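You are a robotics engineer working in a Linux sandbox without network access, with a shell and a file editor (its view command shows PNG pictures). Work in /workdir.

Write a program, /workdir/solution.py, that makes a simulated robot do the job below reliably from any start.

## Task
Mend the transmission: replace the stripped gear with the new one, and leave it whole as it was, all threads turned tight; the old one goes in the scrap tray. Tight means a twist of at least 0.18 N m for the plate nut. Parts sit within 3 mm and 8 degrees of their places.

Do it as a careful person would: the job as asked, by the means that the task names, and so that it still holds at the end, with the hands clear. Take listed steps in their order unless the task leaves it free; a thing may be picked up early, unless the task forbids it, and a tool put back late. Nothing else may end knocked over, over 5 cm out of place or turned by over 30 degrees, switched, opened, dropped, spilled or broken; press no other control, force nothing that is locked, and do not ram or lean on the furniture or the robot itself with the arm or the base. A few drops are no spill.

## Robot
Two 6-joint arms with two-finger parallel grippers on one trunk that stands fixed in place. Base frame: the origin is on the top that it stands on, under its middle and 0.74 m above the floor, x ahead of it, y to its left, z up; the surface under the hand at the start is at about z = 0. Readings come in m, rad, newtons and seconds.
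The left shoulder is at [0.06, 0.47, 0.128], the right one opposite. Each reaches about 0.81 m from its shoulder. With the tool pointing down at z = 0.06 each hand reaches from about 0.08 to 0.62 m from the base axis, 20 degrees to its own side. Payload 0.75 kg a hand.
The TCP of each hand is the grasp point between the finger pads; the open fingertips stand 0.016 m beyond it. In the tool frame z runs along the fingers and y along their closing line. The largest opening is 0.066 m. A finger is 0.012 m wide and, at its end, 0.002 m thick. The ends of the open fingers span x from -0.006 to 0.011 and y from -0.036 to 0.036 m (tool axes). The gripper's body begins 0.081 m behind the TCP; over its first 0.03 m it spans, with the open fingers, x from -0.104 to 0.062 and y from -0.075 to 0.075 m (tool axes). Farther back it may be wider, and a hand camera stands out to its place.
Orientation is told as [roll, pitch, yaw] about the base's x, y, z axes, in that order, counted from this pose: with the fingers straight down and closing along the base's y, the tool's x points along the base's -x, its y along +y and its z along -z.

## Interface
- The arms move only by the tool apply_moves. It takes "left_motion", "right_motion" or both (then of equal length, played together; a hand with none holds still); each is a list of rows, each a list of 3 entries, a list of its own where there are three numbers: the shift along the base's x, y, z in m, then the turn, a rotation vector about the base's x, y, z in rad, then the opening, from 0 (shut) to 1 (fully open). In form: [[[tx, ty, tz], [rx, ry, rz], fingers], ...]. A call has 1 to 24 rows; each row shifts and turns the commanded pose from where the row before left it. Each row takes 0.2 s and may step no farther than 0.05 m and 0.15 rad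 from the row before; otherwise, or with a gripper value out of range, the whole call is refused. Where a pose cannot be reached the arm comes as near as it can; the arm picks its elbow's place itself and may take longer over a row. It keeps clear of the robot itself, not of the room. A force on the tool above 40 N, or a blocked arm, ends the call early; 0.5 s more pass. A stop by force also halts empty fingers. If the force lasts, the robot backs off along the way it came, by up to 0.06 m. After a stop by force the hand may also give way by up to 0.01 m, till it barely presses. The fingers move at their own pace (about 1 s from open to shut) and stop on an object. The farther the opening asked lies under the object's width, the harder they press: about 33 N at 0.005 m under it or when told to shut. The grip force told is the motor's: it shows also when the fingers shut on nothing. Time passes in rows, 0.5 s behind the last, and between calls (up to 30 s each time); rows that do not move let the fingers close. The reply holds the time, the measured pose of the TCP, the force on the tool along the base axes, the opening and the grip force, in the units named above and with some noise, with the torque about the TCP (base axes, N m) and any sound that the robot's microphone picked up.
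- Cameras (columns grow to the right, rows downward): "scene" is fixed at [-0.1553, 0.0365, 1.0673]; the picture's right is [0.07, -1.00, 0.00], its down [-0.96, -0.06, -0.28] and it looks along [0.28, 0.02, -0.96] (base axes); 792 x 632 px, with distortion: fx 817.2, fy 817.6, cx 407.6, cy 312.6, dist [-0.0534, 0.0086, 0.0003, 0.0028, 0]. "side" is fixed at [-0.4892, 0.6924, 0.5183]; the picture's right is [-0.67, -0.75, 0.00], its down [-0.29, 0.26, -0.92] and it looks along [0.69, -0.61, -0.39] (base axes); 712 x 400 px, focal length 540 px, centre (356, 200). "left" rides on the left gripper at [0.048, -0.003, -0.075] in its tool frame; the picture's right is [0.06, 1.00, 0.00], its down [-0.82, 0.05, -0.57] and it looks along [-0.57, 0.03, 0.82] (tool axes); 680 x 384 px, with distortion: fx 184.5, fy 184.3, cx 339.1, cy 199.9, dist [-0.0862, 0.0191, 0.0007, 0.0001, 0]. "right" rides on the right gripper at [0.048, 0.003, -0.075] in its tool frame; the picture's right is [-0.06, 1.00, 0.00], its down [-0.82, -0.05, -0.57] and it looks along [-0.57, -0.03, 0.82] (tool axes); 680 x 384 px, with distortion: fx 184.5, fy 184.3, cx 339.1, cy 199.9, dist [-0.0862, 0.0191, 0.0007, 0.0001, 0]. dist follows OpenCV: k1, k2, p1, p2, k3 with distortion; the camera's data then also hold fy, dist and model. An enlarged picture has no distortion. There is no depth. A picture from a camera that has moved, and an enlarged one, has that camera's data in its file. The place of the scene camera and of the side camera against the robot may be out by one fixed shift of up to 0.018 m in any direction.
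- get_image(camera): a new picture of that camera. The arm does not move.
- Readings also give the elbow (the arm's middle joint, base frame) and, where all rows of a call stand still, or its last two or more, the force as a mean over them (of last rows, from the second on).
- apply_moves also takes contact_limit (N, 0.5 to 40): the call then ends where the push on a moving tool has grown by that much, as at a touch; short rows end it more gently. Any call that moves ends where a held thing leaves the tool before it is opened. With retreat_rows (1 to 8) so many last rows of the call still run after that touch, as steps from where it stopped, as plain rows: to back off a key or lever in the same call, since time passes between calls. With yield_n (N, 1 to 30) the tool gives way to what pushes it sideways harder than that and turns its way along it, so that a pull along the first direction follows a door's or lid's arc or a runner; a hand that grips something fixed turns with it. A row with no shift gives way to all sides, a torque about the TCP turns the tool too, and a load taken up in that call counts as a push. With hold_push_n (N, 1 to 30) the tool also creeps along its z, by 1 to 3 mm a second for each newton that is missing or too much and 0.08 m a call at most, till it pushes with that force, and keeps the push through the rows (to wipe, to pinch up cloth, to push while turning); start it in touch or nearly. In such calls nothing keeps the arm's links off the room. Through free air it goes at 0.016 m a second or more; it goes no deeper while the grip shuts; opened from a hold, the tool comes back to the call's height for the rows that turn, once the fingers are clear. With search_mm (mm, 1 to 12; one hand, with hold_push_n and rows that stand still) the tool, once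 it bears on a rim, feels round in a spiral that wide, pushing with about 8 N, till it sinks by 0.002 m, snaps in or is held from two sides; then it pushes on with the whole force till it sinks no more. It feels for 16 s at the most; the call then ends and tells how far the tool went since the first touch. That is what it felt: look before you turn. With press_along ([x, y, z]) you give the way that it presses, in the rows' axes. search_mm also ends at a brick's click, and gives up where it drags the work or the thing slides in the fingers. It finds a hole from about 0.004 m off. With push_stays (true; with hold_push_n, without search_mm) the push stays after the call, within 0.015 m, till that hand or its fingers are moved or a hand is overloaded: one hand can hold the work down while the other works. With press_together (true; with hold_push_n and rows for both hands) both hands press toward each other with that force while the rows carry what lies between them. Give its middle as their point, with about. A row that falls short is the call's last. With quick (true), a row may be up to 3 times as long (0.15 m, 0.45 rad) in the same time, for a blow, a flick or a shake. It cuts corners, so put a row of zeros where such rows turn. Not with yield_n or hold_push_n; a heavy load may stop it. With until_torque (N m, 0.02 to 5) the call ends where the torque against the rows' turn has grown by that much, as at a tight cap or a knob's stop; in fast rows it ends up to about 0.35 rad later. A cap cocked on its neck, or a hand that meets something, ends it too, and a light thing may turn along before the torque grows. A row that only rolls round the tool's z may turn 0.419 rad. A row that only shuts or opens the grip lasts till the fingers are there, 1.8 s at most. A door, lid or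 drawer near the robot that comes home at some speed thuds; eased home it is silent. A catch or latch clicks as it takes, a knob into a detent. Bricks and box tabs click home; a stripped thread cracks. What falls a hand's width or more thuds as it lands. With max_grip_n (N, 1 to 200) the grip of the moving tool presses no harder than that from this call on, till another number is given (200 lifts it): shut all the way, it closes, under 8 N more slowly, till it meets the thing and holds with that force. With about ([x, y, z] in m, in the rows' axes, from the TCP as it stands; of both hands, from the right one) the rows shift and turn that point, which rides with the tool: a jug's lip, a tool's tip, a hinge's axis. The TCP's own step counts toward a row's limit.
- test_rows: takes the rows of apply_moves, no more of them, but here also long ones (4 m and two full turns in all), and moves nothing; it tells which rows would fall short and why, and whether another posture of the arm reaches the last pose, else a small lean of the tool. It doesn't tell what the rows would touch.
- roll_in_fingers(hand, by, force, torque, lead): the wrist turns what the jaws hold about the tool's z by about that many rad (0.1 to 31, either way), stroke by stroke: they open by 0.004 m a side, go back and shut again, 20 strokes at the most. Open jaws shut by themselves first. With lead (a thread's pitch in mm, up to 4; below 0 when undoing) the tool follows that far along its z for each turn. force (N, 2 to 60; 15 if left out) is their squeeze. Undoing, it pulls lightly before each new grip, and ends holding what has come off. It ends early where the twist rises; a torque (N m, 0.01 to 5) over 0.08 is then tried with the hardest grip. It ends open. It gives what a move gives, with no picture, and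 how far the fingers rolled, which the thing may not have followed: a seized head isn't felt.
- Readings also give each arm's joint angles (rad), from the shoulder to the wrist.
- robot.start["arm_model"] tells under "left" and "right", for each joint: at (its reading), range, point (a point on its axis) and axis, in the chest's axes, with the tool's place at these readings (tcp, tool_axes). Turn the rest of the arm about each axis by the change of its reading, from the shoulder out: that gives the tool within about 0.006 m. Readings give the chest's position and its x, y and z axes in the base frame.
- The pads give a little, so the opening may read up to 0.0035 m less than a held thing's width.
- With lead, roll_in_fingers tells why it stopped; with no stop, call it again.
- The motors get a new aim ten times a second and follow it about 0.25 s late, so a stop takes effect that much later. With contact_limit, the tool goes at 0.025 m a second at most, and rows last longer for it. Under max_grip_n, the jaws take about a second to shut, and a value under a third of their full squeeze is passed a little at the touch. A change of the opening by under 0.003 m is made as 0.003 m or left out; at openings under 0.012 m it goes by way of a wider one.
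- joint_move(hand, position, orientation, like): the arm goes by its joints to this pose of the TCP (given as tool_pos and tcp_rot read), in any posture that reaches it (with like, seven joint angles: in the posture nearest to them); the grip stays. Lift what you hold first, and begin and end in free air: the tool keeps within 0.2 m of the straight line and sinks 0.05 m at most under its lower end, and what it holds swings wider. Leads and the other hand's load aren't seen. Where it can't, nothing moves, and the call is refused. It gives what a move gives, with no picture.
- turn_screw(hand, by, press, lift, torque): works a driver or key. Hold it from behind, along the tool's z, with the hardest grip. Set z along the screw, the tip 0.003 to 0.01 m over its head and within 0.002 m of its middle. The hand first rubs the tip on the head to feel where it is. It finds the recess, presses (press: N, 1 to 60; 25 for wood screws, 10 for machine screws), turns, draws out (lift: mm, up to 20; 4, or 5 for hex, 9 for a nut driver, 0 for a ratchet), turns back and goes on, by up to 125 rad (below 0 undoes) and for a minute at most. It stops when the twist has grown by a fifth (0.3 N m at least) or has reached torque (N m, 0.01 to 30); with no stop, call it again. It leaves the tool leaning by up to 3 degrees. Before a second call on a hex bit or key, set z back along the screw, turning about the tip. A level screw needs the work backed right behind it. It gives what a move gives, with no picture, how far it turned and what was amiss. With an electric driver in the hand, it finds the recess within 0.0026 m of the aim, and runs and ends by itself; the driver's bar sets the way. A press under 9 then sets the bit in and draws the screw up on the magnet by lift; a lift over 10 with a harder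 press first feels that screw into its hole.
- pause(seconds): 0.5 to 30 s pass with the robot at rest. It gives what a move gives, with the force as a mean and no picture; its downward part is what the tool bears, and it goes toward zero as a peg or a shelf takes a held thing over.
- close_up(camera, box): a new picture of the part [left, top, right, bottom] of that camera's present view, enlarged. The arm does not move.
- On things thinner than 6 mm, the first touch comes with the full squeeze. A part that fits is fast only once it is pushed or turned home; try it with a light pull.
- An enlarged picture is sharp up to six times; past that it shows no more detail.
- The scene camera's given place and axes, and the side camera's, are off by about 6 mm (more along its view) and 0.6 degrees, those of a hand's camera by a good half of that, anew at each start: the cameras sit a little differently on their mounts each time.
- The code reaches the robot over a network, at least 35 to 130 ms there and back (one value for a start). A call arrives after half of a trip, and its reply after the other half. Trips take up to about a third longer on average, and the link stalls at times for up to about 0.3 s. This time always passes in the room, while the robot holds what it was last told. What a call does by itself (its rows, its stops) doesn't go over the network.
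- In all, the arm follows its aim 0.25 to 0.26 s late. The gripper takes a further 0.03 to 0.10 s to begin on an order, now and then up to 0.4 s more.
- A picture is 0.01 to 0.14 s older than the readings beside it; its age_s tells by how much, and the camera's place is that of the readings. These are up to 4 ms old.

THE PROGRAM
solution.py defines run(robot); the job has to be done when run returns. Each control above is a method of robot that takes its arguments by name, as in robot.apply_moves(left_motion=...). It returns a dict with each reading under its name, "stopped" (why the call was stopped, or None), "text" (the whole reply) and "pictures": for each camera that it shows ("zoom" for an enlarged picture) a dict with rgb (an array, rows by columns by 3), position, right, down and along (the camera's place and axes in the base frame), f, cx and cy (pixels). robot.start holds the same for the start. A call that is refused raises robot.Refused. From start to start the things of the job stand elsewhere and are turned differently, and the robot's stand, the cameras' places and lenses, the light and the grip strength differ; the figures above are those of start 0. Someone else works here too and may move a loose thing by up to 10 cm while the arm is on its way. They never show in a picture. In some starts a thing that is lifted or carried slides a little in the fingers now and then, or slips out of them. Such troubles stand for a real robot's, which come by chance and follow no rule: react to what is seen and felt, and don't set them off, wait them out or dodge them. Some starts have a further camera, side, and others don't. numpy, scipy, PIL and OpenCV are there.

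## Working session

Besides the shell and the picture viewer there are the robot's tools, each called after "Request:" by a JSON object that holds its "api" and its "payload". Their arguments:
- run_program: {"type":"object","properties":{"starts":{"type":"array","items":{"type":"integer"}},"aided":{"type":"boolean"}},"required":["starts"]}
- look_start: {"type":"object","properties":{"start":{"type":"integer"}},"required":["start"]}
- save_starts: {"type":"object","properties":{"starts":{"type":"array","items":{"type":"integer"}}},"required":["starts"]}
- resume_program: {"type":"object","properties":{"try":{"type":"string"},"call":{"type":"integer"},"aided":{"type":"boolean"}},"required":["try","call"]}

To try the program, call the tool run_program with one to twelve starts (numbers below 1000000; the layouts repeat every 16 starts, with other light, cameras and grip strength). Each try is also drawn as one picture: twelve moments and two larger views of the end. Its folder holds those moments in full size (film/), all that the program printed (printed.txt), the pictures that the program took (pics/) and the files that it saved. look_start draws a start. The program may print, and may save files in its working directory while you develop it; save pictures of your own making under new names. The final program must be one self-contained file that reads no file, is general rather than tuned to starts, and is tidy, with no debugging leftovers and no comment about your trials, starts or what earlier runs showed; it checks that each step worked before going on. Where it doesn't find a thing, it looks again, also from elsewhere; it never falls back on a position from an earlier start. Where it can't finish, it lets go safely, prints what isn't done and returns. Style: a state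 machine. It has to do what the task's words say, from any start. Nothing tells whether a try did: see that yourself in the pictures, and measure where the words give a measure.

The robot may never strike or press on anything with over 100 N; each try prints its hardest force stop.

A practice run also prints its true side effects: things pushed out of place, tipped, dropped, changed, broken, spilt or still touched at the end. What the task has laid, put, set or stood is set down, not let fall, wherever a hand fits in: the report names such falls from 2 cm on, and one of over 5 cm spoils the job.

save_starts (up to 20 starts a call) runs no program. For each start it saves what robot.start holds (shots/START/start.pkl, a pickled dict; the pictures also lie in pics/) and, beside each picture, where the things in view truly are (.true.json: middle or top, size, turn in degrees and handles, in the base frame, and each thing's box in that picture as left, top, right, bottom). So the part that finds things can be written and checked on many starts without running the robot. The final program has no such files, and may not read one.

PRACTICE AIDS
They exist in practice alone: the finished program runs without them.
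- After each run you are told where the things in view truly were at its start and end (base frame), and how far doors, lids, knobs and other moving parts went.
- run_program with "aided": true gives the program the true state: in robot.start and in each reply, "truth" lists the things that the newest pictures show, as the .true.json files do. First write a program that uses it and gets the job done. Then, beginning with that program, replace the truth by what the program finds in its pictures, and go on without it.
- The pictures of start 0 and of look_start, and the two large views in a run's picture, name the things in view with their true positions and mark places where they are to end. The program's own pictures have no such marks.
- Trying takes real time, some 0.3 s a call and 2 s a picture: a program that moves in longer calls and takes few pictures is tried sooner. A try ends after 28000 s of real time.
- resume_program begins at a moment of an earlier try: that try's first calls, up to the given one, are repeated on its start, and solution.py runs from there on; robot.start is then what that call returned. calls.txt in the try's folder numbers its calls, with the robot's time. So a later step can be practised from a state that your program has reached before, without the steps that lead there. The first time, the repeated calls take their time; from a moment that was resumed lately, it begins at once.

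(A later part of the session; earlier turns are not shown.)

```bash
cd /workdir && cat src/b_arm.py src/c_models.py
```

```text
# --------------------------------------------------------------------------- arms

TOOL_DOWN = np.diag([-1.0, 1, -1])
JOINTS = [0, 1, 3, 4, 5, 6]
FULL_OPENING = 0.066
TOUCH, SIDE_TOUCH = 9.0, 19.0                            # more force than friction alone shows
PASSING = np.radians([0.1, 0.15, 0.15, 0.3, 0.3, 0.3])   # joint errors that change with posture and load

# A soft joint needs its aim to lead it: to bear the arm's weight (sag) and to overcome its friction
# (slack). Both have a fixed part and a part that grows with each metre of lever.
SAG = np.radians([[0, 0.5, 0.1, 0, 0, 0], [0, 3.1, 2, 0, 0, 0]])
SLACK = np.radians([[0.14, 0.3, 0.42, 0.14, 0.22, 0.16], [0, 1, 0, 0, 0, 0]])
STIFFNESS = np.array([480.0, 480, 480, 80, 80, 80])      # N m per rad of lead


class Trouble(Exception):
    """A step did not go as it should."""


def tool(p, yaw):
    return frame(p, rot(yaw * EZ) @ TOOL_DOWN)


def heading(T):
    return yaw_of(T[:3, :3] @ TOOL_DOWN)


class Arm:
    """One arm, steered joint by joint so that its friction can be led.

    Its poses are true ones: the readings corrected by steady and by passing joint offsets and
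    by a shift of the base, which a Kalman filter learns from the hand camera's pictures.
    """

    def __init__(self, robot, side):
        self.robot, self.side, self.reply = robot, side, robot.start
        model, chest = robot.start["arm_model"][side], np.array(robot.start["chest position"])
        self.zero, self.limits, self.points, axes = (
            np.array(model[key])[JOINTS] for key in ("at", "range", "point", "axis"))
        self.points = self.points + chest
        self.axes = axes / np.linalg.norm(axes, axis=1, keepdims=True)
        self.home = frame(model["tcp"] + chest, Rotation.from_matrix(np.transpose(model["tool_axes"])).as_matrix())
        self.passing, self.steady, self.base = np.zeros(6), np.zeros(6), np.eye(4)
        self.cov = np.diag(np.r_[PASSING, np.radians([1.2, 1, 1, 3, 3, 3, 2]), 10 * MM, 10 * MM, 1.5 * MM] ** 2)
        self.drift, self.friction = np.zeros(6), np.ones(6)
        self.opening, self.q = FULL_OPENING, self.zero
        self.take_reply(robot.start)
        self.command, self.adrift = self.reading(), True

    def __getitem__(self, name):
        return self.reply[f"{self.side}_{name}"]

    def reading(self):
        return frame(self["tool_pos"], Rotation.from_euler("xyz", self["tcp_rot"]).as_matrix() @ TOOL_DOWN)

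    def take_reply(self, reply):
        self.reply, before = reply, self.q
        q = np.array(self["joint angles"])[JOINTS]
        T, J = self.chain(q)
        J = J[3:]
        self.q = q + J.T @ np.linalg.solve(J @ J.T + 0.09 * np.eye(3), between(T, self.reading())[3:])
        kept = np.exp(-np.linalg.norm(self.q - before) / 0.8 - 0.02)
        self.passing = kept * self.passing
        self.cov[:6] *= kept
        self.cov[:, :6] *= kept
        self.cov[:6, :6] += np.diag((1 - kept ** 2) * PASSING ** 2)

    # ----- kinematics

    def chain(self, q):
        """The tool's pose at these joint angles, and the Jacobian in the tool's axes."""
        G, axes, points = np.eye(4), [], []
        for axis, point, R in zip(self.axes, self.points, rot(self.axes * (q - self.zero)[:, None])):
            axes.append(G[:3, :3] @ axis)
            points.append(apply(G, point))
            G = G @ frame(point - R @ point, R)
        T = G @ self.home
        return T, np.c_[axes @ T[:3, :3], np.cross(axes, T[:3, 3] - points) @ T[:3, :3]].T

    @property
    def offsets(self):
        return self.steady + self.passing

    def pose_at(self, q):
        return self.base @ self.chain(q + self.offsets)[0]

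    @property
    def pose(self):
        return self.pose_at(self.q)

    def solve(self, T, q=None):
        """The joint angles for a true pose, nearest to q or else with the elbow up; None if out of reach."""
        goal, fresh = inv(self.base) @ T, q is None
        if fresh:
            ahead, aim = self.home[:2, 3] - self.points[0, :2], goal[:2, 3] - self.points[0, :2]
            swing = wrap(np.arctan2(*aim[::-1]) - np.arctan2(*ahead[::-1])) * self.axes[0, 2]
            q = np.array([self.zero[0] + swing, 0.3, 1.6, 0, 1.25, 0]) - self.offsets
            q[5] += wrap(heading(goal) - heading(self.chain(q + self.offsets)[0])) * np.sign(self.axes[5, 2])
        for _ in range(25):
            now, J = self.chain(q + self.offsets)
            miss = between(now, goal)
            if np.abs(miss).max() < 1e-6:
                if fresh:
                    q[5] = wrap(q[5])
                room = np.minimum(q - self.limits[:, 0], self.limits[:, 1] - q)
                return q if room.min() > 0.04 and room[2] > 0.12 else None
            step = np.linalg.solve(J.T @ J + 1e-7 * np.eye(6), J.T @ miss)
            q = q + step * min(1, 0.3 / np.abs(step).max())
        return None

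    def reaches(self, T):
        """Whether the arm gets to this pose with its elbow bent and its wrist not wound up."""
        q = self.solve(T)
        return q is not None and q[2] > 40 * DEG and abs(q[5]) < 160 * DEG

    # ----- calibration

    def sensitivity(self):
        """How the tool's true pose changes with the filter's state."""
        T, J = self.chain(self.q + self.offsets)
        return np.c_[J, J, adjoint(inv(T))[:, 2:]]

    def learn(self, H, spread_before, change, spread_after):
        """Takes in a measurement that moved a quantity H @ state and narrowed its spread."""
        gain = self.cov @ H.T @ np.linalg.inv(spread_before)
        x = gain @ change
        self.passing, self.steady = self.passing + x[:6], self.steady + x[6:12]
        self.base = nudge(self.base, np.r_[0, 0, x[12:]])
        self.cov = self.cov - gain @ (spread_before - spread_after) @ gain.T

    def doubt(self):
        """Opens the filter to new pictures again."""
        self.cov[6:12, 6:12] += np.diag(PASSING ** 2)

    # ----- motion

    def row(self, T):
        """The row that takes the commanded pose to T."""
        return [(T[:3, 3] - self.command[:3, 3]).tolist(), rotvec(T[:3, :3] @ self.command[:3, :3].T).tolist(),
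                float(self.opening / FULL_OPENING)]

    def allowed(self, goal):
        """Whether the robot would go straight to this pose, rather than stop short to keep clear of itself."""
        q = self.solve(goal)
        if q is None:
            return False
        row = self.row(self.chain(self.aims(q))[0])
        return "fall short" not in self.robot.test_rows(**{f"{self.side}_motion": [row]})["text"]

    def play(self, joint_rows, openings=None, **options):
        """Sends these joint aims as rows; tells whether they all ran."""
        rows = []
        for q, self.opening in zip(joint_rows, openings or [self.opening] * len(joint_rows)):
            T = self.chain(q)[0]
            rows.append(self.row(T))
            self.command = T
        if any(np.linalg.norm(shift) > 0.049 or np.linalg.norm(turn) > 0.147 for shift, turn, _ in rows):
            options["quick"] = True
        while rows:
            self.take_reply(self.robot.apply_moves(**{f"{self.side}_motion": rows[:24]}, **options))
            rows = rows[24:]
            if self.reply["stopped"] or "out of reach" in self.reply["text"]:
                # The arm holds on where it is, and the lead that bears its weight is only roughly known.
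                self.command, self.adrift = self.chain(self.rest)[0], True
                return False
        return True

    def resync(self):
        """Makes sure of the commanded pose after a call that ended early. For free air only."""
        self.drift = np.zeros(6)
        T = self.chain(self.rest)[0]
        angles = Rotation.from_matrix(T[:3, :3] @ TOOL_DOWN).as_euler("xyz")
        self.take_reply(self.robot.joint_move(hand=self.side, position=T[:3, 3].tolist(),
                                              orientation=angles.tolist(), like=list(self["joint angles"])))
        self.command, self.adrift = T, False

    def path(self, goal, pace):
        """Joint angles along the straight way to a pose, at most pace metres apart."""
        end = self.solve(goal)
        if end is None:
            raise Trouble(f"the {self.side} arm cannot reach {goal[:3, 3].round(3)}")
        start, roll = self.pose, np.r_[np.zeros(5), end[5] - self.q[5]]
        x = between(start, self.pose_at(end - roll))
        n = int(max(np.linalg.norm(x[3:]) / pace, np.linalg.norm(x[:3]) / 0.1, abs(roll[5]) / 0.3)) + 1
        q, way = self.q, [self.q]
        for t in np.arange(1, n + 1) / n:
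            q = self.solve(nudge(start, t * x), q)
            if q is None:
                q = self.q + t * (end - roll - self.q)
            way.append(q + t * roll)
        return np.array(way)

    def lever(self, q):
        """How fast each joint lifts the tool."""
        T, J = self.chain(q + self.offsets)
        return J[3:].T @ T[2, :3]

    def aims(self, q, direction=0, push=0.0):
        """The aims that bring joints moving in this direction to q, and press down there with so many newtons."""
        lever = self.lever(q)
        slack = self.friction * (SLACK[0] + SLACK[1] * np.abs(lever))
        return q + self.drift + SAG[0] + SAG[1] * lever + slack * direction - push * lever / STIFFNESS

    @property
    def rest(self):
        return self.aims(self.q)

    @property
    def pushed(self):
        """The upward force on the tool."""
        return self["contact_force"][2]

    @property
    def touches(self):
        return abs(self.pushed) > TOUCH or np.hypot(*self["contact_force"][:2]) > SIDE_TOUCH

    def move(self, goal, pace=0.035, free=True, push=0.0):
        """Goes straight to a pose. In free air the joints' lead is learnt; push adds a downward force."""
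        way = self.path(goal, pace)
        J = self.chain(way[-1] + self.offsets)[1]
        lever = np.maximum(np.linalg.norm(J[3:], axis=0), 0.05)
        travel = np.ptp(way, axis=0) * lever
        far = travel.max() > 0.03
        moving = travel > np.array([0.9, 0.9, 0.9, 0, 0, 0.3]) * MM
        if not far:
            # Stiff joints with little to do stay as they are; the wrist makes up for them.
            weighted = J / np.array([DEG, DEG, DEG, 0.3 * MM, 0.3 * MM, MM])[:, None]
            change = np.where(moving, 0, way[0] - way[-1])
            change[moving] = -np.linalg.lstsq(weighted[:, moving], weighted @ change, rcond=None)[0]
            way = way + np.linspace(0, 1, len(way))[:, None] * change
            moving &= np.abs(way[-1] - way[0]) * lever > 0.15 * MM
        direction = np.sign(np.diff(way, axis=0)) * moving
        if not self.play(list(map(self.aims, way[1:], direction, np.linspace(0, push, len(way))[1:]))):
            raise Trouble(f"the {self.side} arm was stopped: {self.reply['stopped'] or 'out of reach'}")
        if free and not self.touches:
            short = ((way[-1] - self.q) * moving).clip(-0.02, 0.02)
            self.drift = (self.drift + 0.5 * short).clip(-1.5 * DEG, 1.5 * DEG)
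            if not far:
                self.friction = (self.friction + 0.15 * short * direction[-1] / SLACK.sum(0)).clip(0.6, 1.6)

    def miss(self, goal):
        """How far the tool is from a pose: sideways, in height and in angle."""
        T = self.pose
        d = T[:3, 3] - goal[:3, 3]
        return np.hypot(*d[:2]), abs(d[2]), np.linalg.norm(between(goal, T)[:3])

    def settle(self, goal, sideways=0.7 * MM, height=1.5 * MM, angle=0.8 * DEG, tries=6):
        """Corrects the pose until it is this near the goal or the tool touches something."""
        for _ in range(tries):
            if np.all(np.less(self.miss(goal), (sideways, height, angle))) or self.touches:
                break
            self.move(goal)

    def lower_until_touch(self):
        while self.pushed < TOUCH and self.pose[2, 3] > 0.018:
            self.move(shifted(self.pose, -0.006 * EZ), free=False)

    def twist(self, angle, push=0.0, step=0.4, **options):
        """Turns the tool about its own axis, anticlockwise from above; tells whether it got all the way."""
        rest = self.aims(self.q, push=push)
        turns = np.linspace(0, angle, int(abs(angle) / step) + 2)[1:] * np.sign(self.axes[5, 2])
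        return self.play([rest + turn * np.eye(6)[5] for turn in turns], **options)

    def lifts(self):
        """Pulls lightly; tells whether the held part comes up."""
        before = self.pose
        self.move(shifted(before, 0.005 * EZ), 0.003, free=False)
        return self.pose[2, 3] - before[2, 3] > 0.003

    def press(self, force):
        """Presses down harder and harder, until something snaps in or the push reads this much."""
        q = self.q
        for push in range(12, 80, 6):
            if not self.play([self.aims(q, push=push)] * 2) or "snap" in self.reply["text"] or self.pushed > force:
                break
        self.play([self.aims(q)] * 3)

    def torque_up(self, torque):
        """Turns clockwise in small steps until the twist reads this much; tells whether it about did."""
        peak = 0.0
        for step in range(20):
            self.twist(-0.085, step=0.045)
            peak = max(peak, self["moment"][2])
            if peak > torque or (step > 5 and peak < 0.3 * torque):
                break
        return peak > 0.8 * torque

    def jiggle(self, push=12.0):
        """Presses down while the wrist circles and rocks, so that a part finds its way past a chamfer."""
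        rest = self.aims(self.q, push=push)
        self.play([rest + min(t / 3, 1) * DEG * np.array([0, 0, 0, 1.2 * np.cos(t), 1.2 * np.sin(t), 3 * np.sin(2 * t)])
                   for t in np.arange(1, 15) * 0.9] + [rest])

    def set_fingers(self, opening):
        """Lets the joints rest, then opens or shuts the fingers."""
        self.play([self.rest] * 4, [self.opening] * 2 + [np.clip(opening, 0, FULL_OPENING)] * 2)


# --------------------------------------------------------------------------- the transmission
# Its frame has the origin on the table under its middle and y along its length. A part's frame
# has the origin in the middle of its foot and x toward a corner of its bore.

MID_SHAFT, OUT_SHAFT, MOTOR, STUD = 0.0137, -0.0244, 0.048, 0.0859
MID_TOP, OUT_HEX, OUT_TOP, STUD_TOP, PLATE_TOP = 0.1198, 0.1355, 0.1455, 0.1279, 0.1165
MODULE = 0.00127


def cog(z, teeth, tip, root, channel, phase=0.0, widths=(0.00066, 0.00138), side=1):
    tooth = np.array([[root, -widths[1], z], [tip, -widths[0], z], [tip, widths[0], z], [root, widths[1], z]])
    turns = rot((phase + np.arange(teeth)[:, None] * 2 * np.pi / teeth) * EZ)
    return polygon(np.einsum("kij,nj->kni", turns, tooth).reshape(-1, 3), channel, 1, side)


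def spur(z, teeth, channel, phase=0.0):
    tip = MODULE * (teeth + 2) / 2
    return cog(z, teeth, tip, tip - 0.00275, channel, phase)


def bore(z, channel):
    return polygon(ring(z * EZ, 0.00756, 6), channel, 5)


def holes(z, pitch, channel):
    return np.vstack([circle(c, 0.004, channel, 10) for c in ring(z * EZ, pitch, 6, 30 * DEG)])


def oblong(x0, x1, y0, y1, z):
    return np.array([[x0, y0, z], [x1, y0, z], [x1, y1, z], [x0, y1, z]])


def drum(r, foot, top, rim, channel):
    """A chamfered cylinder: its outline, and the near half of the rim of its top face."""
    def edges(eye):
        toward, half = np.arctan2(eye[1], eye[0]), np.arccos(min(1, r / np.hypot(*eye[:2])))
        return np.vstack([circle(top * EZ, r, channel, 28, arc=(toward + half, toward + 2 * np.pi - half)),
                          circle(foot * EZ, r, channel, 24, arc=(toward - 0.9 * half, toward + 0.9 * half)),
                          circle(rim[1] * EZ, rim[0], LIGHT, 16, arc=(toward - half, toward + half))])
    return edges


def fixed(*edges):
    edges = np.vstack(edges)
    return lambda eye: edges


KNOB, KNOB_FOOT = (cog(z, 12, 0.013, 0.0114, channel, 0, (0.00094, 0.0023))
                   for z, channel in ((0.0201, ANY), (0.0063, DARK)))
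NUT_HOLE = circle(0.0201 * EZ, 0.00326, DARK, 20)
BEARINGS = np.vstack([circle([0, y, 0.0095], r, channel, 28, side) for y in (MID_SHAFT, OUT_SHAFT)
                      for r, channel, side in ((0.0141, BLUE, -1), (0.0119, RED, 1))])
PLATE = np.vstack([BEARINGS] + [edges for s in (-1, 1) for edges in (
    line([s * 0.0218, -0.098, 0.009], [s * 0.0218, 0.098, 0.009], -s * EX, ANY, 50),
    line([-0.02, s * 0.0999, 0.009], [0.02, s * 0.0999, 0.009], -s * EY, ANY, 20),
    circle([0, s * STUD, 0.009], 0.0033, BLUE, 16, -1))])


def nut_edges(eye):
    near = KNOB_FOOT[:, :2] @ eye[:2] > 0.009 * np.hypot(*eye[:2])
    return np.vstack([KNOB, NUT_HOLE, KNOB_FOOT[near]])


def pulley_edges(eye):
    return np.vstack([drum(0.0213, 0.0002, 0.0173, (0.021, 0.0175), RED)(eye), bore(0.0176, DARK)])


def spacer_edges(eye):
    return np.vstack([drum(0.0105, 0.0005, 0.0097, (0.0105, 0.0098), YELLOW)(eye),
                      circle(0.0102 * EZ, 0.00815, ANY, 24)])


@dataclass(eq=False)
class Thing:
    name: str
    edges: callable       # its edge model as seen from a point
    face: np.ndarray      # a flat edge model to search for it
    radius: float         # its outline is a rectangle of these half sides, grown by this radius
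    height: float
    period: float         # the least turn after which it looks the same; 0 if it is round
    half: tuple = (0, 0)
    doubt: float = 0.4    # mm by which its model may be out in height
    pose: np.ndarray = None

    def hull(self, grow=0.0):
        """Points round the thing."""
        rim = ring(0 * EZ, self.radius + grow, 16, 0.1)
        rim[:, :2] += np.sign(rim[:, :2]) * self.half
        if any(self.half):
            rim = np.vstack([rim * [1, k, 1] for k in (1, 0.75, 0.5, 0.25)])
        return np.vstack([rim - grow * EZ, rim + (self.height + grow) * EZ])

    def prism(self, pose):
        return [*pose[:2, 3], yaw_of(pose), *self.half, self.radius, pose[2, 3] + self.height]

    def turns(self, yaw):
        """All the turns at which to look for it, as near to this one as may be."""
        return yaw + np.arange(-self.period / 2, self.period / 2 + 1e-6, 6 * DEG)


@dataclass(eq=False)
class Part(Thing):
    width: float = 0.0    # what the fingers read on it
    tips: float = 0.002   # how high over its foot the fingertips take it
    y: float = 0.0        # where its foot sits in the transmission
    foot: float = 0.0
    clear: float = 0.0    # the top of what it slides over
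    entry: float = 0.0    # where the fit gets close
    keyed: bool = False   # it goes on only at certain turns
    side: str = ""        # the arm that handles it, and that hand's heading at the transmission
    heading: float = 0.0
    swing: tuple = ()     # for a nut, the headings between which the hand can turn it
    place: str = "rig"    # rig, hand, table, tray or lost
    home: bool = True     # on the rig, it is seated and fastened
    jammed: bool = False  # on the rig, it has to come off again
    spot: tuple = None    # its pose and the hand's heading where it is put aside
    shunned: tuple = ()   # headings at which the hand failed to take it where it lies


def gear(name, teeth, pitch, colour, **more):
    radius = MODULE * (teeth + 2) / 2
    edges = fixed(spur(0.0127, teeth, ANY), holes(0.0127, pitch, ANY), bore(0.0127, ANY))
    face = np.vstack([holes(0.0127, pitch, DARK), bore(0.0127, DARK), circle(0.0127 * EZ, radius - MODULE, colour)])
    return Part(name, edges, face, radius, 0.0127, 60 * DEG, keyed=True, **more)


def nut(y, swing, side, heading):
    return Part(f"{side} nut", nut_edges, np.vstack([KNOB, NUT_HOLE, NUT_HOLE]), 0.013, 0.0201, 30 * DEG,
                width=0.0233, tips=0.008, y=y, foot=PLATE_TOP, clear=STUD_TOP, entry=STUD_TOP,
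                side=side, heading=heading, swing=tuple(np.radians(swing)))


def make_parts():
    left, right = dict(side="left", heading=-90 * DEG), dict(side="right", heading=90 * DEG)
    middle, out = dict(y=MID_SHAFT, clear=MID_TOP, entry=MID_TOP), dict(y=OUT_SHAFT, clear=OUT_TOP, entry=OUT_HEX)
    return {part.name: part for part in (
        nut(STUD, (-200, 60), **left), nut(-STUD, (-75, 135), **right),
        Part("keeper", drum(0.011, 0.0005, 0.0145, (0.0102, 0.0152), GREEN), circle(0.015 * EZ, 0.011, GREEN),
             0.011, 0.0152, 0, width=0.0211, tips=0.003, foot=0.1358, **dict(out, entry=OUT_TOP), **right),
        Part("pulley", pulley_edges, np.vstack([circle(0.0176 * EZ, 0.0212, RED), bore(0.0176, DARK)]),
             0.0213, 0.0176, 60 * DEG, width=0.0406, foot=0.117, keyed=True, **out, **right),
        Part("plate", fixed(PLATE), BEARINGS, 0.002, 0.009, 180 * DEG, (0.02, 0.098),
             width=0.0435, foot=0.1075, keyed=True, **dict(out, y=0), **right),
        Part("spacer", spacer_edges, np.vstack([circle(0.01 * EZ, 0.0105, YELLOW), circle(0.01 * EZ, 0.008, DARK)]),
             0.0105, 0.0102, 0, width=0.0198, foot=0.0965, **out, **right),
        gear("output gear", 36, 0.0142, ANY, width=0.0435, foot=0.0838, **out, **right),
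        Part("pinion", fixed(spur(0.0235, 24, LIGHT, 7.5 * DEG), bore(0.0235, ANY)),
             np.vstack([circle(0.0235 * EZ, 0.0152, YELLOW), bore(0.0235, DARK)]),
             0.0165, 0.0235, 60 * DEG, width=0.0285, tips=0.009, foot=0.0828, keyed=True, **middle, **left),
        gear("old gear", 42, 0.0165, RED, width=0.0518, foot=0.0701, **middle, side="right", heading=-60 * DEG),
        gear("new gear", 42, 0.0165, LIGHT, width=0.0518, foot=0.0701, **middle, **left,
             place="lost", home=False))}


def make_tray():
    rim = polygon(oblong(-0.0557, 0.0557, -0.0657, 0.0657, 0.025), RED, 22)
    foot = polygon(oblong(-0.0497, 0.0497, -0.0597, 0.0597, 0.001), RED, 22)

    def outline(eye):
        wall_shows = (np.cross(rim[:, 3:6], rim[:, :3] - foot[:, :3]) * (eye - rim[:, :3])).sum(1) > 0
        return np.where(wall_shows[:, None], foot, rim)
    return Thing("scrap tray", outline, rim, 0.005, 0.025, 180 * DEG, (0.05, 0.06), doubt=4)


FRAME = np.vstack(
    [polygon(oblong(-0.034, -0.0259, -0.0601, 0, 0.0665), BLUE, 10, -1),
     polygon(ring([0, MID_SHAFT, MID_TOP], 0.0054, 6, 90 * DEG), ANY, 4),
     circle([0, OUT_SHAFT, OUT_TOP], 0.003, ANY, 16), circle([0, MOTOR, 0.0825], 0.0026, LIGHT, 12)]
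    + [circle([0, y, 0.0675], 0.01527, BLUE, 28, -1) for y in (MID_SHAFT, OUT_SHAFT)]
    + [edges for s in (-1, 1) for edges in (
        circle([0, s * STUD, STUD_TOP], 0.00202, ANY, 16),
        polygon(ring([0, s * STUD, 0.1068], 0.00706, 6), BLUE, 3, -1),
        line([s * 0.0369, -0.098, 0.0638], [s * 0.0369, 0.098, 0.0638], -s * EX, BLUE, 50),
        line([-0.033, s * 0.1048, 0.0638], [0.033, s * 0.1048, 0.0638], -s * EY, BLUE, 20))])
POSTS = [(0, MID_SHAFT, 0.0073, 0.067, 0.117), (0, OUT_SHAFT, 0.0073, 0.067, 0.133),
         (0, OUT_SHAFT, 0.004, 0.13, 0.1435), (0, OUT_SHAFT, 0.01, 0.067, 0.0838), (0, MOTOR, 0.009, 0.07, 0.082)]
POSTS += [(0, s * STUD, *size) for s in (-1, 1) for size in ((0.007, 0.066, 0.1065), (0.003, 0.1, 0.1265))]


def unhidden_on_rig(edges, eye, parts):
    """The edges, in the transmission's frame, that neither its own posts nor these parts on it hide."""
    posts = [(0, p.y, p.radius + 0.0005, p.foot, p.foot + p.height) for p in parts if p.name != "plate"]
    boxes = [(np.array([-0.0225, -0.1005, p.foot]), np.array([0.0225, 0.1005, PLATE_TOP]))
             for p in parts if p.name == "plate"]
    return unhidden(edges, eye, POSTS + posts, boxes)


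def rig_model(parts):
    """The edge model of the transmission with these parts on it."""
    def edges(eye):
        shown = [unhidden_on_rig(FRAME, eye, parts)]
        for part in parts:
            if part.name in ("plate", "keeper"):
                seat = upright([0, part.y, part.foot])
                others = [other for other in parts if other is not part]
                shown.append(unhidden_on_rig(moved(seat, part.edges(eye - seat[:3, 3])), eye, others))
        return np.vstack(shown)
    return edges


def make_rig(parts):
    """The whole transmission, which is found by the blue plate with its red bearing."""
    face = np.vstack([polygon(oblong(-0.022, 0.022, -0.1, 0.1, PLATE_TOP), BLUE, 14),
                      moved(upright([0, 0, 0.1075]), BEARINGS[:len(BEARINGS) // 2])])
    return Thing("transmission", rig_model(parts), face, 0.002, 0.067, 360 * DEG, (0.035, 0.103))
```

```bash
cd /workdir && cat src/a_vision.py src/d_hand.py src/e_bench.py
```

```text
from dataclasses import dataclass
from itertools import product

import cv2
import numpy as np
from scipy.spatial.transform import Rotation

MM, DEG = 1e-3, np.pi / 180
EX, EY, EZ = np.eye(3)


# --------------------------------------------------------------------------- poses

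def frame(p=(0, 0, 0), R=np.eye(3)):
    T = np.eye(4)
    T[:3, :3], T[:3, 3] = R, p
    return T


def rot(w):
    return Rotation.from_rotvec(w).as_matrix()


def rotvec(R):
    return Rotation.from_matrix(R[:3, :3]).as_rotvec()


def upright(p, yaw=0.0):
    return frame(p, rot(yaw * EZ))


def yaw_of(T):
    return np.arctan2(T[1, 0], T[0, 0])


def inv(T):
    return frame(-T[:3, :3].T @ T[:3, 3], T[:3, :3].T)


def apply(T, points):
    return np.asarray(points, float) @ T[:3, :3].T + T[:3, 3]


def nudge(T, x):
    """T turned by x[:3] and shifted by x[3:] in its own axes."""
    return T @ frame(x[3:], rot(x[:3]))


def between(A, B):
    """The nudge that takes A to B."""
    D = inv(A) @ B
    return np.r_[rotvec(D), D[:3, 3]]


def shifted(T, d):
    return frame(T[:3, 3] + d, T[:3, :3])


def adjoint(T):
    """Maps a small nudge of the frame T into the axes and origin that T is given in."""
    R = T[:3, :3]
    return np.block([[R, np.zeros((3, 3))], [np.cross(T[:3, 3], R.T).T, R]])


def wrap(a, period=2 * np.pi):
    return (a + period / 2) % period - period / 2


def spread(turn, shift):
    """A pose covariance from standard deviations in degrees and millimetres."""
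    return np.diag(np.r_[np.ones(3) * turn * DEG, np.ones(3) * shift * MM] ** 2)


# --------------------------------------------------------------------------- pictures

BLUE, RED, GREEN, YELLOW, LIGHT, DARK, ANY = range(7)


def channels(rgb):
    """How blue, red, green, yellow, light and dark each pixel is."""
    r, g, b = np.moveaxis(np.maximum(rgb, 0), -1, 0)
    total = r + g + b + 30
    light = np.log(total) / 3
    return np.stack([1.5 * (b - r) / total, 1.5 * (r - np.maximum(g, b)) / total,
                     3 * (g - np.maximum(r, b)) / total, 2.5 * (np.minimum(r, g) - b) / total,
                     light, -light], -1)


class View:
    """A picture with its camera. Points are given in the camera's axes."""

    def __init__(self, picture):
        self.rgb = picture["rgb"].astype(np.float32)
        self.size = np.array(self.rgb.shape[1::-1])
        u, _, vt = np.linalg.svd(np.array([picture[k] for k in ("right", "down", "along")]).T)
        self.told = frame(picture["position"], u @ vt)
        self.pose = self.told
        self.f = np.array([picture["f"], picture.get("fy", picture["f"])])
        self.centre = np.array([picture["cx"], picture["cy"]]) - 0.5
        self.dist = picture.get("dist")
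        self.covered = np.zeros(self.rgb.shape[:2], np.uint8)

    def project(self, Q):
        xy = Q[..., :2] / np.maximum(Q[..., 2:], 1e-3)
        if self.dist is not None:
            k1, k2, p1, p2, k3 = self.dist
            x, y = xy[..., 0], xy[..., 1]
            r2 = x * x + y * y
            bent = np.minimum(r2, 9.0)
            xy = xy * (1 + bent * (k1 + bent * (k2 + bent * k3)))[..., None] + np.stack(
                [2 * p1 * x * y + p2 * (r2 + 2 * x * x), p1 * (r2 + 2 * y * y) + 2 * p2 * x * y], -1)
        return xy * self.f + self.centre

    def pixel(self, points):
        return self.project(apply(inv(self.pose), points))

    def sample(self, uv, image=None, how=cv2.INTER_CUBIC):
        uv = uv.astype(np.float32)
        return cv2.remap(self.rgb if image is None else image, uv[..., 0], uv[..., 1], how,
                         borderMode=cv2.BORDER_REPLICATE)

    def shows(self, uv, margin=3):
        inside = ((uv > margin) & (uv < self.size - 1 - margin)).all(-1)
        u, v = np.moveaxis(uv.clip(0, self.size - 1).round().astype(int), -1, 0)
        return inside & (self.covered[v, u] == 0)

    def on_level(self, centre, n, step):
        """The picture laid flat round a point, n pixels to each side, and where it shows anything."""
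        s = np.arange(-n, n + 1) * step
        Q = apply(inv(self.pose), centre + np.stack(np.broadcast_arrays(s, s[:, None], 0), -1))
        uv = self.project(Q)
        fine = self.f[0] * step / np.linalg.norm(Q[n, n])
        smooth = cv2.GaussianBlur(self.rgb, (0, 0), max(0.5 * fine, 0.3))
        return self.sample(uv, smooth, cv2.INTER_LINEAR), self.shows(uv) & (Q[..., 2] > 0.02)

    def box_round(self, points, grow=0):
        """The part of the picture that holds these points; None if they lie outside."""
        uv = self.pixel(points)
        low, high = np.maximum(uv.min(0) - grow, 0), np.minimum(uv.max(0) + grow, self.size)
        return [int(x) for x in (*low, *high)] if (high - low).min() > 12 else None

    def cover(self, Q, grow=3):
        """Marks the hull of these points as hidden."""
        Q = Q[Q[:, 2] > 0.005]
        if len(Q):
            hull = cv2.convexHull(self.project(Q).clip(-2e4, 2e4).astype(np.int32))
            cv2.fillConvexPoly(self.covered, hull, 1)
            cv2.polylines(self.covered, [hull], True, 1, 2 * grow + 1)


# --------------------------------------------------------------------------- edge models
# An edge model has a row for each point on an edge: the point, the edge's direction, a
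# direction toward the edge's inner side, and the channel that is higher on that side.

ALIKE = 25  # so many points on the edges tell as much as one independent pixel


def line(a, b, inward, channel, n):
    a, b = np.array(a, float), np.array(b, float)
    t = (np.arange(n)[:, None] + 0.5) / n
    return np.c_[a + t * (b - a), np.tile(np.r_[(b - a) / np.linalg.norm(b - a), inward, channel], (n, 1))]


def circle(centre, r, channel, n=32, side=1, arc=(0, 2 * np.pi)):
    a = arc[0] + (np.arange(n) + 0.5) / n * (arc[1] - arc[0])
    out = np.c_[np.cos(a), np.sin(a), 0 * a]
    return np.c_[centre + r * out, np.cross(EZ, out), -side * out, np.full(n, channel)]


def polygon(corners, channel, n, side=1):
    """The outline of a level polygon whose corners run anticlockwise."""
    sides = np.roll(corners, -1, 0) - corners
    t = 0.12 + 0.76 * (np.arange(n)[:, None] + 0.5) / n
    points = (corners[:, None] + t * sides[:, None]).reshape(-1, 3)
    along = np.repeat(sides / np.linalg.norm(sides, axis=1, keepdims=True), n, 0)
    return np.c_[points, along, side * np.cross(EZ, along), np.full(len(points), channel)]


def ring(centre, r, n, phase=0.0):
    a = phase + np.arange(n) * 2 * np.pi / n
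    return centre + np.c_[r * np.cos(a), r * np.sin(a), 0 * a]


def moved(T, edges):
    R = T[:3, :3].T
    return np.c_[apply(T, edges[:, :3]), edges[:, 3:6] @ R, edges[:, 6:9] @ R, edges[:, 9]]


def unhidden(edges, eye, posts=(), boxes=()):
    """The edges not hidden by upright cylinders (x, y, r, foot, top) or boxes (low, high)."""
    P = edges[:, :3]
    d = eye - P + 1e-9
    hidden = np.zeros(len(P), bool)
    for x, y, r, foot, top in posts:
        t0, t1 = ((foot - P[:, 2]) / d[:, 2]).clip(0.002), (top - P[:, 2]) / d[:, 2]
        q = P[:, :2] - [x, y]
        t = (-(q * d[:, :2]).sum(1) / (d[:, :2] ** 2).sum(1)).clip(t0, np.maximum(t0, t1))
        hidden |= (t1 > t0) & (np.linalg.norm(q + t[:, None] * d[:, :2], axis=1) < r)
    for low, high in boxes:
        a, b = (low - P) / d, (high - P) / d
        hidden |= np.maximum(np.minimum(a, b).max(1), 0.003) < np.maximum(a, b).min(1)
    return edges[~hidden]


def in_picture(view, pose, edges):
    """Pixels of the edge points, with their directions and outward normals in the picture."""
    Q = moved(pose, edges)
    uv = view.project(Q[:, :3])
    along = view.project(Q[:, :3] + 1e-4 * Q[:, 3:6]) - uv
    along /= np.linalg.norm(along, axis=1, keepdims=True) + 1e-12
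    normal = np.c_[-along[:, 1], along[:, 0]]
    inward = view.project(Q[:, :3] + 1e-4 * Q[:, 6:9]) - uv
    return uv, along, -normal * np.sign((normal * inward).sum(1) + 1e-12)[:, None]


def find_edges(view, uv, along, normal, channel, reach):
    """For each point, how far along its normal the picture shows that kind of edge (or NaN)."""
    s = np.arange(-np.ceil(reach) - 2, np.ceil(reach) + 2.01, 0.5)
    across = uv[:, None] + s[None, :, None] * normal[:, None]
    profile = sum(view.sample(across + k * along[:, None]) for k in (-1, 0, 1)) / 3
    slope = np.linalg.norm(profile[:, 2:] - profile[:, :-2], axis=2)[:, 2:-2]
    level = channels(profile)
    step = level[:, :-6] - level[:, 6:]
    step = np.concatenate([step, np.abs(step).max(-1, keepdims=True)], -1)
    step = np.take_along_axis(step, channel[:, None, None], 2)[..., 0]
    s = s[3:-3]
    peak = np.zeros(slope.shape, bool)
    peak[:, 1:-1] = (slope[:, 1:-1] >= slope[:, :-2]) & (slope[:, 1:-1] > slope[:, 2:])
    score = np.where(peak & (step > 0.02), np.sqrt(step.clip(0, 0.25) * slope), 0)
    score = score * np.exp(-0.5 * (s / reach) ** 2)
    i, k = np.arange(len(uv)), score.argmax(1).clip(1, len(s) - 2)
    a, b, c = slope[i, k - 1], slope[i, k], slope[i, k + 1]
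    return np.where(score[i, k] > 0, s[k] + 0.25 * (a - c) / np.minimum(a - 2 * b + c, -1e-6), np.nan)


class Fit:
    """A model's pose in a camera's axes, refined on the picture's edges from a first guess.

    model(eye) gives the edges that show from the point eye. The prior is a pose and its
    covariance. Afterwards share tells what part of the edges was found where it should be.
    """

    def __init__(self, view, model, prior, cov, guess=None, reaches=(6, 4, 3, 2, 2)):
        self.view, self.prior, self.pose = view, prior, prior if guess is None else guess
        self.share, self.count, self.info = 0.0, 0, np.zeros((6, 6))
        self.stiffness = stiffness = np.linalg.inv(cov)
        for reach in reaches:
            edges = model(inv(self.pose)[:3, 3])
            uv, along, normal = in_picture(view, self.pose, edges)
            seen = view.shows(uv)
            self.edges = edges = edges[seen]
            if len(edges) < 8:
                self.share, self.count = 0.0, 0
                break
            offset = find_edges(view, uv[seen], along[seen], normal[seen], edges[:, 9].astype(int), reach)
            ok = ~np.isnan(offset)
            P, n = edges[ok, :3], normal[seen][ok]
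            target = uv[seen][ok] + offset[ok, None] * n
            for _ in range(3):
                Q = apply(self.pose, P)
                miss = ((view.project(Q) - target) * n).sum(1)
                g = np.c_[n * view.f, -(n * view.f * Q[:, :2]).sum(1) / Q[:, 2]] / Q[:, 2:] @ self.pose[:3, :3]
                J = np.c_[np.cross(P, g), g]
                weight = (1 + (miss / (0.35 * reach)) ** 2) ** -2
                self.info = J.T @ (weight[:, None] * J)
                pull = J.T @ (weight * miss) + stiffness @ between(prior, self.pose)
                self.pose = nudge(self.pose, -np.linalg.solve(self.info + stiffness, pull))
            self.good = np.zeros(len(edges), bool)
            self.good[ok] = np.abs(miss) < 0.35 * reaches[-1]
            self.count = int(self.good.sum())
            self.share = self.count / len(edges)
        off = between(prior, self.pose)
        self.strain = off @ stiffness @ off
        self.merit = self.count - 0.5 * len(self.edges) - self.strain

    def cautious(self):
        """The step from the prior and its covariance, given that the points on one edge err together."""
        cov = np.linalg.inv(self.info / ALIKE + self.stiffness)
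        return cov @ (self.info + self.stiffness) @ between(self.prior, self.pose) / ALIKE, cov


def rough_pose(view, model, prior, cov, rng):
    """A pose drawn from a wide prior and narrowed down until the model's contrasts show."""
    maps = channels(cv2.GaussianBlur(view.rgb, (0, 0), 1.0))
    mean, shape = np.zeros(6), cov
    for _ in range(12):
        pose = nudge(prior, mean)
        edges = model(inv(pose)[:3, 3])
        edges = edges[edges[:, 9] != ANY]
        if len(edges) < 8:
            break
        edges = edges[::max(1, len(edges) // 160)]
        normal, channel = in_picture(view, pose, edges)[2], edges[:, 9].astype(int)
        x = rng.multivariate_normal(mean, shape, 400, method="cholesky")
        points = np.einsum("kij,nj->kni", rot(x[:, :3]), edges[:, :3]) + x[:, None, 3:]
        uv = view.project(apply(prior, points))
        gap = np.clip(0.6 * np.median(((uv - uv.mean(0)) * normal).sum(-1).std(0)), 1.5, 12)
        inner, outer = (maps[p[..., 1], p[..., 0], channel] for p in (
            (uv + k * gap * normal).clip(0, view.size - 1).round().astype(int) for k in (-1, 1)))
        score = ((inner - outer).clip(-0.05, 0.25) * view.shows(uv)).sum(1)
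        best = x[np.argsort(-score)[:30]]
        mean, shape = best.mean(0), 0.75 * np.cov(best.T) + 0.25 * shape
    return nudge(prior, mean)


def search_fit(view, model, prior, cov, enough, tries=6, **options):
    """The best of several fits: from the prior itself, then from rough searches round it."""
    rng = np.random.default_rng(0)
    best = Fit(view, model, prior, cov, **options)
    for _ in range(tries):
        if best.share >= enough:
            break
        fit = Fit(view, model, prior, cov, rough_pose(view, model, prior, cov, rng), **options)
        if fit.merit > best.merit:
            best = fit
    return best


def sweep(view, edges, centre, half, step, turns, count):
    """The likeliest poses of a flat edge model within half of a centre on its level, best first."""
    level = edges[:, 2].mean() * EZ
    pad, n = int(np.hypot(*edges[:, :2].T).max() / step) + 2, int(half / step)
    rgb, shown = view.on_level(centre + level, n + pad, step)
    down, across = np.gradient(channels(cv2.GaussianBlur(rgb, (0, 0), 1.0)), axis=(0, 1))
    slope = (across + 1j * down).astype(np.complex64) * shown[..., None]
    slope /= np.abs(slope) + 0.012
    fields = [*np.moveaxis(slope, -1, 0).copy(), 0.75 * slope[..., LIGHT] ** 2 + 0.25 * slope[..., BLUE] ** 2]
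    scores = np.zeros((len(turns), 2 * n + 1, 2 * n + 1), np.float32)
    for score, turn in zip(scores, turns):
        for row in moved(upright([0, 0, 0], turn), edges):
            (u, v), channel = (row[:2] / step).round().astype(int) + pad, int(row[9])
            facing = complex(row[6], -row[7]) ** (2 if channel == ANY else 1)
            score += (fields[channel][v:v + 2 * n + 1, u:u + 2 * n + 1] * facing).real
    best, poses = scores.max(0), []
    for _ in range(count):
        v, u = np.unravel_index(best.argmax(), best.shape)
        poses.append(upright(centre + step * np.array([u - n, v - n, 0]), turns[scores[:, v, u].argmax()]))
        cv2.circle(best, (int(u), int(v)), max(pad // 3, 2), -1e9, -1)
    return poses


def polish(view, model, pose, half, turn):
    """The pose within half and turn of this one, on its level, at which a model's top face matches best."""
    edges = model(apply(inv(pose), view.pose[:3, 3]))
    if len(edges) < 8:
        return pose
    top = edges[edges[:, 2] > edges[:, 2].max() - 0.002]
    step = min(1.5 * DEG, 0.0008 / np.hypot(*top[:, :2].T).max())
    turns = yaw_of(pose) + step * np.arange(-int(turn / step), int(turn / step) + 1)
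    return sweep(view, top, pose[:3, 3], half, 0.0004, turns, 1)[0]


# --------------------------------------------------------------------------- hands

TIP = 0.016                        # the fingertips stand this far beyond the grasp point
FINGER_CORNER = np.array([0.0084, 0, TIP])
FINGER_BACK, FINGER_FRONT = np.array([0.192, 0.466, -1]), np.array([-0.354, 0.099, -1])


def finger_corners(opening, sign):
    near = FINGER_CORNER + sign * opening / 2 * EY
    return near, near - 0.01 * EX, near + sign * 0.0017 * EY, np.array([1, sign, 1])


def finger_edges(opening):
    edges = []
    for sign in (-1, 1):
        near, far, outer, mirror = finger_corners(opening - 0.0002, sign)
        back, front = FINGER_BACK * mirror, FINGER_FRONT * mirror
        edges += [line(near - 0.001 * EX, far + 0.001 * EX, sign * EY, DARK, 16),
                  line(outer + 0.001 * back, outer + 0.018 * back, -EX, DARK, 20),
                  line(far + 0.001 * front, far + 0.018 * front, sign * EY, DARK, 20)]
    return np.vstack(edges)


def finger_hull(opening, sign):
    near, far, outer, mirror = finger_corners(opening, sign)
    return np.array([near, far, outer, outer + 0.08 * FINGER_BACK * mirror,
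                     far + 0.08 * FINGER_FRONT * [1, 0, 1], far + 0.08 * np.array([-0.354, 0.466 * sign, -1])])


def finger_points(opening):
    return np.vstack([hull[[0, 1, 2, 2]] + t * (hull[[4, 4, 3, 5]] - hull[[1, 1, 2, 2]])
                      for hull in (finger_hull(opening, -1), finger_hull(opening, 1)) for t in np.linspace(0, 1, 9)])


def gripper_points(opening):
    """Points on the fingers, the camera and the underside of the gripper's body."""
    body = [[x, y, -0.079] for x in np.linspace(-0.104, 0.062, 13) for y in np.linspace(-0.075, 0.075, 11)]
    return np.vstack([finger_points(opening), body, oblong(0.035, 0.065, -0.02, 0.02, -0.06)])


class Hand(Arm):
    """An arm with its gripper, its camera and the part that it holds."""

    def __init__(self, robot, side):
        super().__init__(robot, side)
        self.lens = View(robot.start["pictures"][side])
        self.mount = inv(self.reading()) @ self.lens.told
        self.part = self.grasp = self.blind = None
        self.calibrated = False
        self.outward = 1 if side == "left" else -1
        self.facing = -self.outward * 90 * DEG

    @property
    def camera(self):
        return self.pose @ self.mount

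    @property
    def load(self):
        """The pose of the held part."""
        return self.pose @ self.grasp

    def aim(self, pose, facing, keyed=False):
        """The tool's pose that has the held part at this pose, turned so that the hand faces about this way."""
        yaw = yaw_of(self.load) + facing - heading(self.pose)
        if keyed:
            yaw += wrap(yaw_of(pose) - yaw, self.part.period)
        return upright(pose[:3, 3], yaw) @ inv(self.grasp)

    @property
    def holds(self):
        return self["width"] > 0.003 and self["finger_force"] > 3

    def grips(self, part):
        return self.holds and abs(self["width"] - part.width) < 0.0035

    @property
    def sits_well(self):
        """Whether the held part is square to the fingers and deep enough between them."""
        return -self.grasp[2, 2] > np.cos(7 * DEG) and self.grasp[2, 3] < TIP + self.part.height - 0.003

    def picture(self, points, grow=10):
        """An enlarged picture of these points, in which the fingers count as hidden."""
        self.lens.pose = self.camera
        box = self.lens.box_round(points, grow)
        if box is None or box[1] > 0.6 * self.lens.size[1]:
            raise Trouble(f"the {self.side} camera does not face what it should look at")
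        box[3] = min(box[3], int(0.66 * self.lens.size[1]))
        view = View(self.robot.close_up(camera=self.side, box=box)["pictures"]["zoom"])
        view.pose = self.camera
        for sign in (-1, 1):
            view.cover(apply(inv(self.mount), finger_hull(self["width"], sign)), 5)
        return view

    def mask_load(self, view):
        if self.part:
            view.cover(apply(inv(self.mount) @ self.grasp, self.part.hull(0.0015)))
        return view

    def bench_picture(self, points):
        """A picture of the bench top, in which the load and the transmission count as hidden too."""
        view = self.mask_load(self.picture(points))
        view.cover(apply(inv(self.camera), self.blind))
        return view

    def calibrate_camera(self):
        """Finds the camera's place on the gripper from the outline of the fingers."""
        edges = finger_edges(self["width"])
        view = self.picture(apply(self.pose, edges[:, :3]), 14)
        view.covered[:] = 0
        lever = adjoint(self.mount)
        fit = search_fit(view, fixed(edges), inv(self.mount), lever @ spread(0.25, 3.5) @ lever.T, 0.8)
        if fit.share > 0.6:
            self.mount = inv(fit.pose)
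        return fit.share > 0.6

    def expect(self, pose, doubt=0.0):
        """A thing's pose in the camera, its covariance, and how it depends on the arm's filter."""
        H = -adjoint(inv(pose) @ self.pose) @ self.sensitivity()
        lever = adjoint(inv(pose) @ self.camera)
        return inv(self.camera) @ pose, H @ self.cov @ H.T + lever @ spread(0.08, 0.15) @ lever.T + doubt, H

    def sight_fixed(self, view, model, pose, doubt=0.0, tries=8, **options):
        """Corrects the arm's pose by a model that stands at this pose; gives the model's pose, or None."""
        prior, cov, H = self.expect(pose, doubt)
        fit = search_fit(view, model, prior, cov, 0.72, tries, **options)
        if fit.share < 0.55 or fit.count < 30:
            return None
        step, narrowed = fit.cautious()
        self.learn(H, cov, step, narrowed)
        view.pose = self.camera
        return self.camera @ nudge(prior, step)

    def sight_lying(self, thing, pose, half):
        """The pose of a thing that stands upright within half of this pose, or None."""
        reach = thing.hull(half).clip([-1, -1, 0], [1, 1, thing.height])
        view = self.bench_picture(apply(pose, reach))
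        for guess in sweep(view, thing.face, pose[:3, 3], half, 0.0007, thing.turns(yaw_of(pose)), 3):
            guess = polish(view, thing.edges, guess, 0.003, 8 * DEG * bool(thing.period))
            found = self.sight_fixed(view, thing.edges, guess, spread([0.3, 0.3, 3], [2, 2, thing.doubt]), 0)
            if found is not None:
                return upright([*found[:2, 3], pose[2, 3]], yaw_of(found))
        return None

    def sight_held(self, view=None):
        """Measures how the held part sits in the fingers; it may have slid."""
        part, load = self.part, self.load
        view = view or self.picture(apply(load, part.hull(0.008)))
        prior = inv(self.mount) @ self.grasp
        axes = adjoint(frame(R=self.grasp[:3, :3].T))
        fits = []
        for drop, doubt in ((0, 1), (0.003, 3), (0.006, 3), (-0.003, 3), (0.009, 3)):
            cov = axes @ spread([0.7, 0.7 * doubt, 10], [1.2 * doubt, 0.5, 1.2 * doubt]) @ axes.T
            turn = min(part.period / 2, 30 * DEG if part.radius > 0.01 else 4 * DEG)
            guess = polish(view, part.edges, shifted(load, -drop * EZ), 0.005, turn)
            fits += [Fit(view, part.edges, prior, cov, inv(self.camera) @ guess)]
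            if doubt > 1:
                fits += [Fit(view, part.edges, prior, cov, inv(self.camera) @ guess, reaches=(12, 9, 6, 4, 3, 2, 2))]
            fit = max(fits, key=lambda fit: fit.merit)
            if fit.share > 0.8:
                break
        if fit.share > 0.55 and fit.count > 20:
            self.grasp = self.mount @ fit.pose
            return True
        return False


# --------------------------------------------------------------------------- the bench
# Obstacles are upright prisms: x, y, yaw, the two half sides of a rectangle, a radius round it, top.

CELL, CELLS = 0.005, 90
TRUNK = [0, 0, 0, 0, 0, 0.055, 1]
TRAY_FLOOR = 0.004
ANY_WAY = np.arange(-120, 121, 10) * DEG


def gaps(points, prisms):
    """The least distance from each set of points to these prisms."""
    x, y, yaw, a, b, radius, top = np.transpose(prisms)
    d = (points[..., :1] - x + 1j * (points[..., 1:2] - y)) * np.exp(-1j * yaw)
    u, v = np.abs(d.real) - a, np.abs(d.imag) - b
    side = np.hypot(u.clip(0), v.clip(0)) + np.maximum(u, v).clip(None, 0) - radius
    return np.maximum(side, points[..., 2:] - top).min((-1, -2))


def grip_pose(part, pose, facing, above=0.0, lean=0.0):
    """The tool's pose at a part; a lean takes the gripper's body back from the side that its camera is on."""
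    return tool(pose[:3, 3] + (part.tips + TIP + above) * EZ, facing) @ frame(R=rot(lean * EY))


def wide_enough(part):
    return min(part.width + 0.016, FULL_OPENING)


class Bench:
    """What is known of the workplace, and where there is room in it."""

    def __init__(self, hands):
        self.parts, self.tray = make_parts(), make_tray()
        self.rig = make_rig(self.fitted)
        self.bare = np.zeros((2 * CELLS + 1,) * 2, bool)
        self.blocked = [TRUNK] + [[*hand.points[0, :2], 0, 0, 0, radius, top]
                                  for hand in hands for radius, top in ((0.11, 0.04), (0.075, 1))]

    @property
    def fitted(self):
        return [part for part in self.parts.values() if part.place == "rig"]

    def seat(self, part, foot=None):
        """The part's pose in the transmission, or at this height over its seat."""
        return self.rig.pose @ upright([0, part.y, foot or part.foot], 0 if part.name == "plate" else 90 * DEG)

    def heading(self, part):
        return yaw_of(self.rig.pose) + part.heading

    def note_bare(self, view):
        """Marks where this picture shows nothing but the bench top."""
        rgb, shown = view.on_level(np.zeros(3), CELLS, CELL)
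        if shown.any():
            odd = channels(rgb)[..., :DARK] - np.median(channels(rgb[shown])[:, :DARK], 0)
            self.bare |= shown & (np.abs(odd).max(-1) < 0.18)

    def obstacles(self, part):
        """All that is in the way of a hand that takes or lays this part."""
        rig, tray = self.rig.pose, self.tray.pose
        prisms = self.blocked + [self.rig.prism(rig), [*rig[:2, 3], yaw_of(rig), 0.03, 0.128, 0, 0.01]]
        prisms += [[*apply(rig, [x, y, 0])[:2], 0, 0, 0, radius + 0.003, top] for x, y, radius, _, top in POSTS]
        prisms += [other.prism(self.seat(other)) for other in self.fitted]
        prisms += [other.prism(other.pose) for other in self.parts.values()
                   if other.place == "table" and other is not part]
        if part.name != "old gear":
            return prisms + [self.tray.prism(tray)]
        a, b = np.add(self.tray.half, 0.002)
        return prisms + [[*apply(tray, [x, y, 0])[:2], yaw_of(tray), a - abs(x), b - abs(y), 0.003, self.tray.height]
                         for x, y in ((a, 0), (-a, 0), (0, b), (0, -b))]

    def risk(self, points, prisms):
        """Grows as these points come near obstacles, leave the bare top or go beyond the transmission."""
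        u, v = np.moveaxis((points[..., :2] / CELL).round().astype(int).clip(-CELLS, CELLS) + CELLS, -1, 0)
        beyond = (points[..., 0].max(-1) - self.rig.pose[0, 3] - 0.08).clip(0)
        return (60 * (0.025 - gaps(points, prisms)).clip(0)) ** 2 + 0.3 * (~self.bare[v, u]).mean(-1) + 4 * beyond

    def roomiest(self, hand, part, places, turns, prisms, cost=0.0):
        """Of these places and turns of the hand, the pose and heading with most room for the open gripper."""
        choices = []
        for turn in turns:
            shape = apply(grip_pose(part, np.eye(4), hand.facing + turn), gripper_points(wide_enough(part)))
            risks = cost + self.risk(places[:, None] + shape, prisms) + 0.2 * abs(turn)
            choices += [(risk, hand.facing + turn, *place) for risk, place in zip(risks, places)]
        for _, facing, *place in sorted(choices)[:300]:
            if hand.reaches(grip_pose(part, upright(place), facing)):
                return upright(place), facing
        raise Trouble(f"the {hand.side} arm reaches no place for the {part.name}")

    def grip_heading(self, hand, part):
        """The heading at which the hand has most room to take a lying part."""
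        if part.name == "plate":
            return yaw_of(part.pose) + part.heading
        turns = [turn for turn in ANY_WAY if all(abs(wrap(hand.facing + turn - h)) > 25 * DEG for h in part.shunned)]
        return self.roomiest(hand, part, part.pose[None, :3, 3], turns or ANY_WAY, self.obstacles(part))[1]

    def spot_in_tray(self, hand, part):
        places = apply(self.tray.pose, [[x, y, TRAY_FLOOR] for x in (-0.008, 0, 0.008) for y in (-0.008, 0, 0.008)])
        prisms = self.obstacles(part)
        return self.roomiest(hand, part, places, ANY_WAY, prisms, self.risk(places[:, None] + part.hull(), prisms))

    def spot_on_table(self, hand, part):
        """A place on this hand's side where the part can be laid and taken up again."""
        waiting = [other for other in self.parts.values() if other.spot and other is not part]
        prisms = self.obstacles(part) + [other.prism(other.spot[0]) for other in waiting]
        x, y = np.meshgrid(np.arange(max(part.radius, 0.02) - 0.045, 0.2, 0.01), np.arange(0.12, 0.36, 0.01))
        places = np.c_[x.ravel(), hand.outward * y.ravel(), 0 * x.ravel()]
        cost = self.risk(places[:, None] + part.hull(), prisms)
        cost += np.linalg.norm(places - [0.06, hand.outward * 0.22, 0], axis=1)
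        cost += (60 * (0.195 - np.hypot(*(places - hand.points[0])[:, :2].T)).clip(0)) ** 2
        for other in waiting:
            fingers = apply(grip_pose(other, *other.spot), finger_points(wide_enough(other)))
            cost += (60 * (0.02 - gaps(fingers - places[:, None], [part.prism(np.eye(4))])).clip(0)) ** 2
        turns = [0] if part.name == "plate" else np.radians([0, 45, -45, -hand.outward * 90])
        return self.roomiest(hand, part, places, turns, prisms, cost)
```

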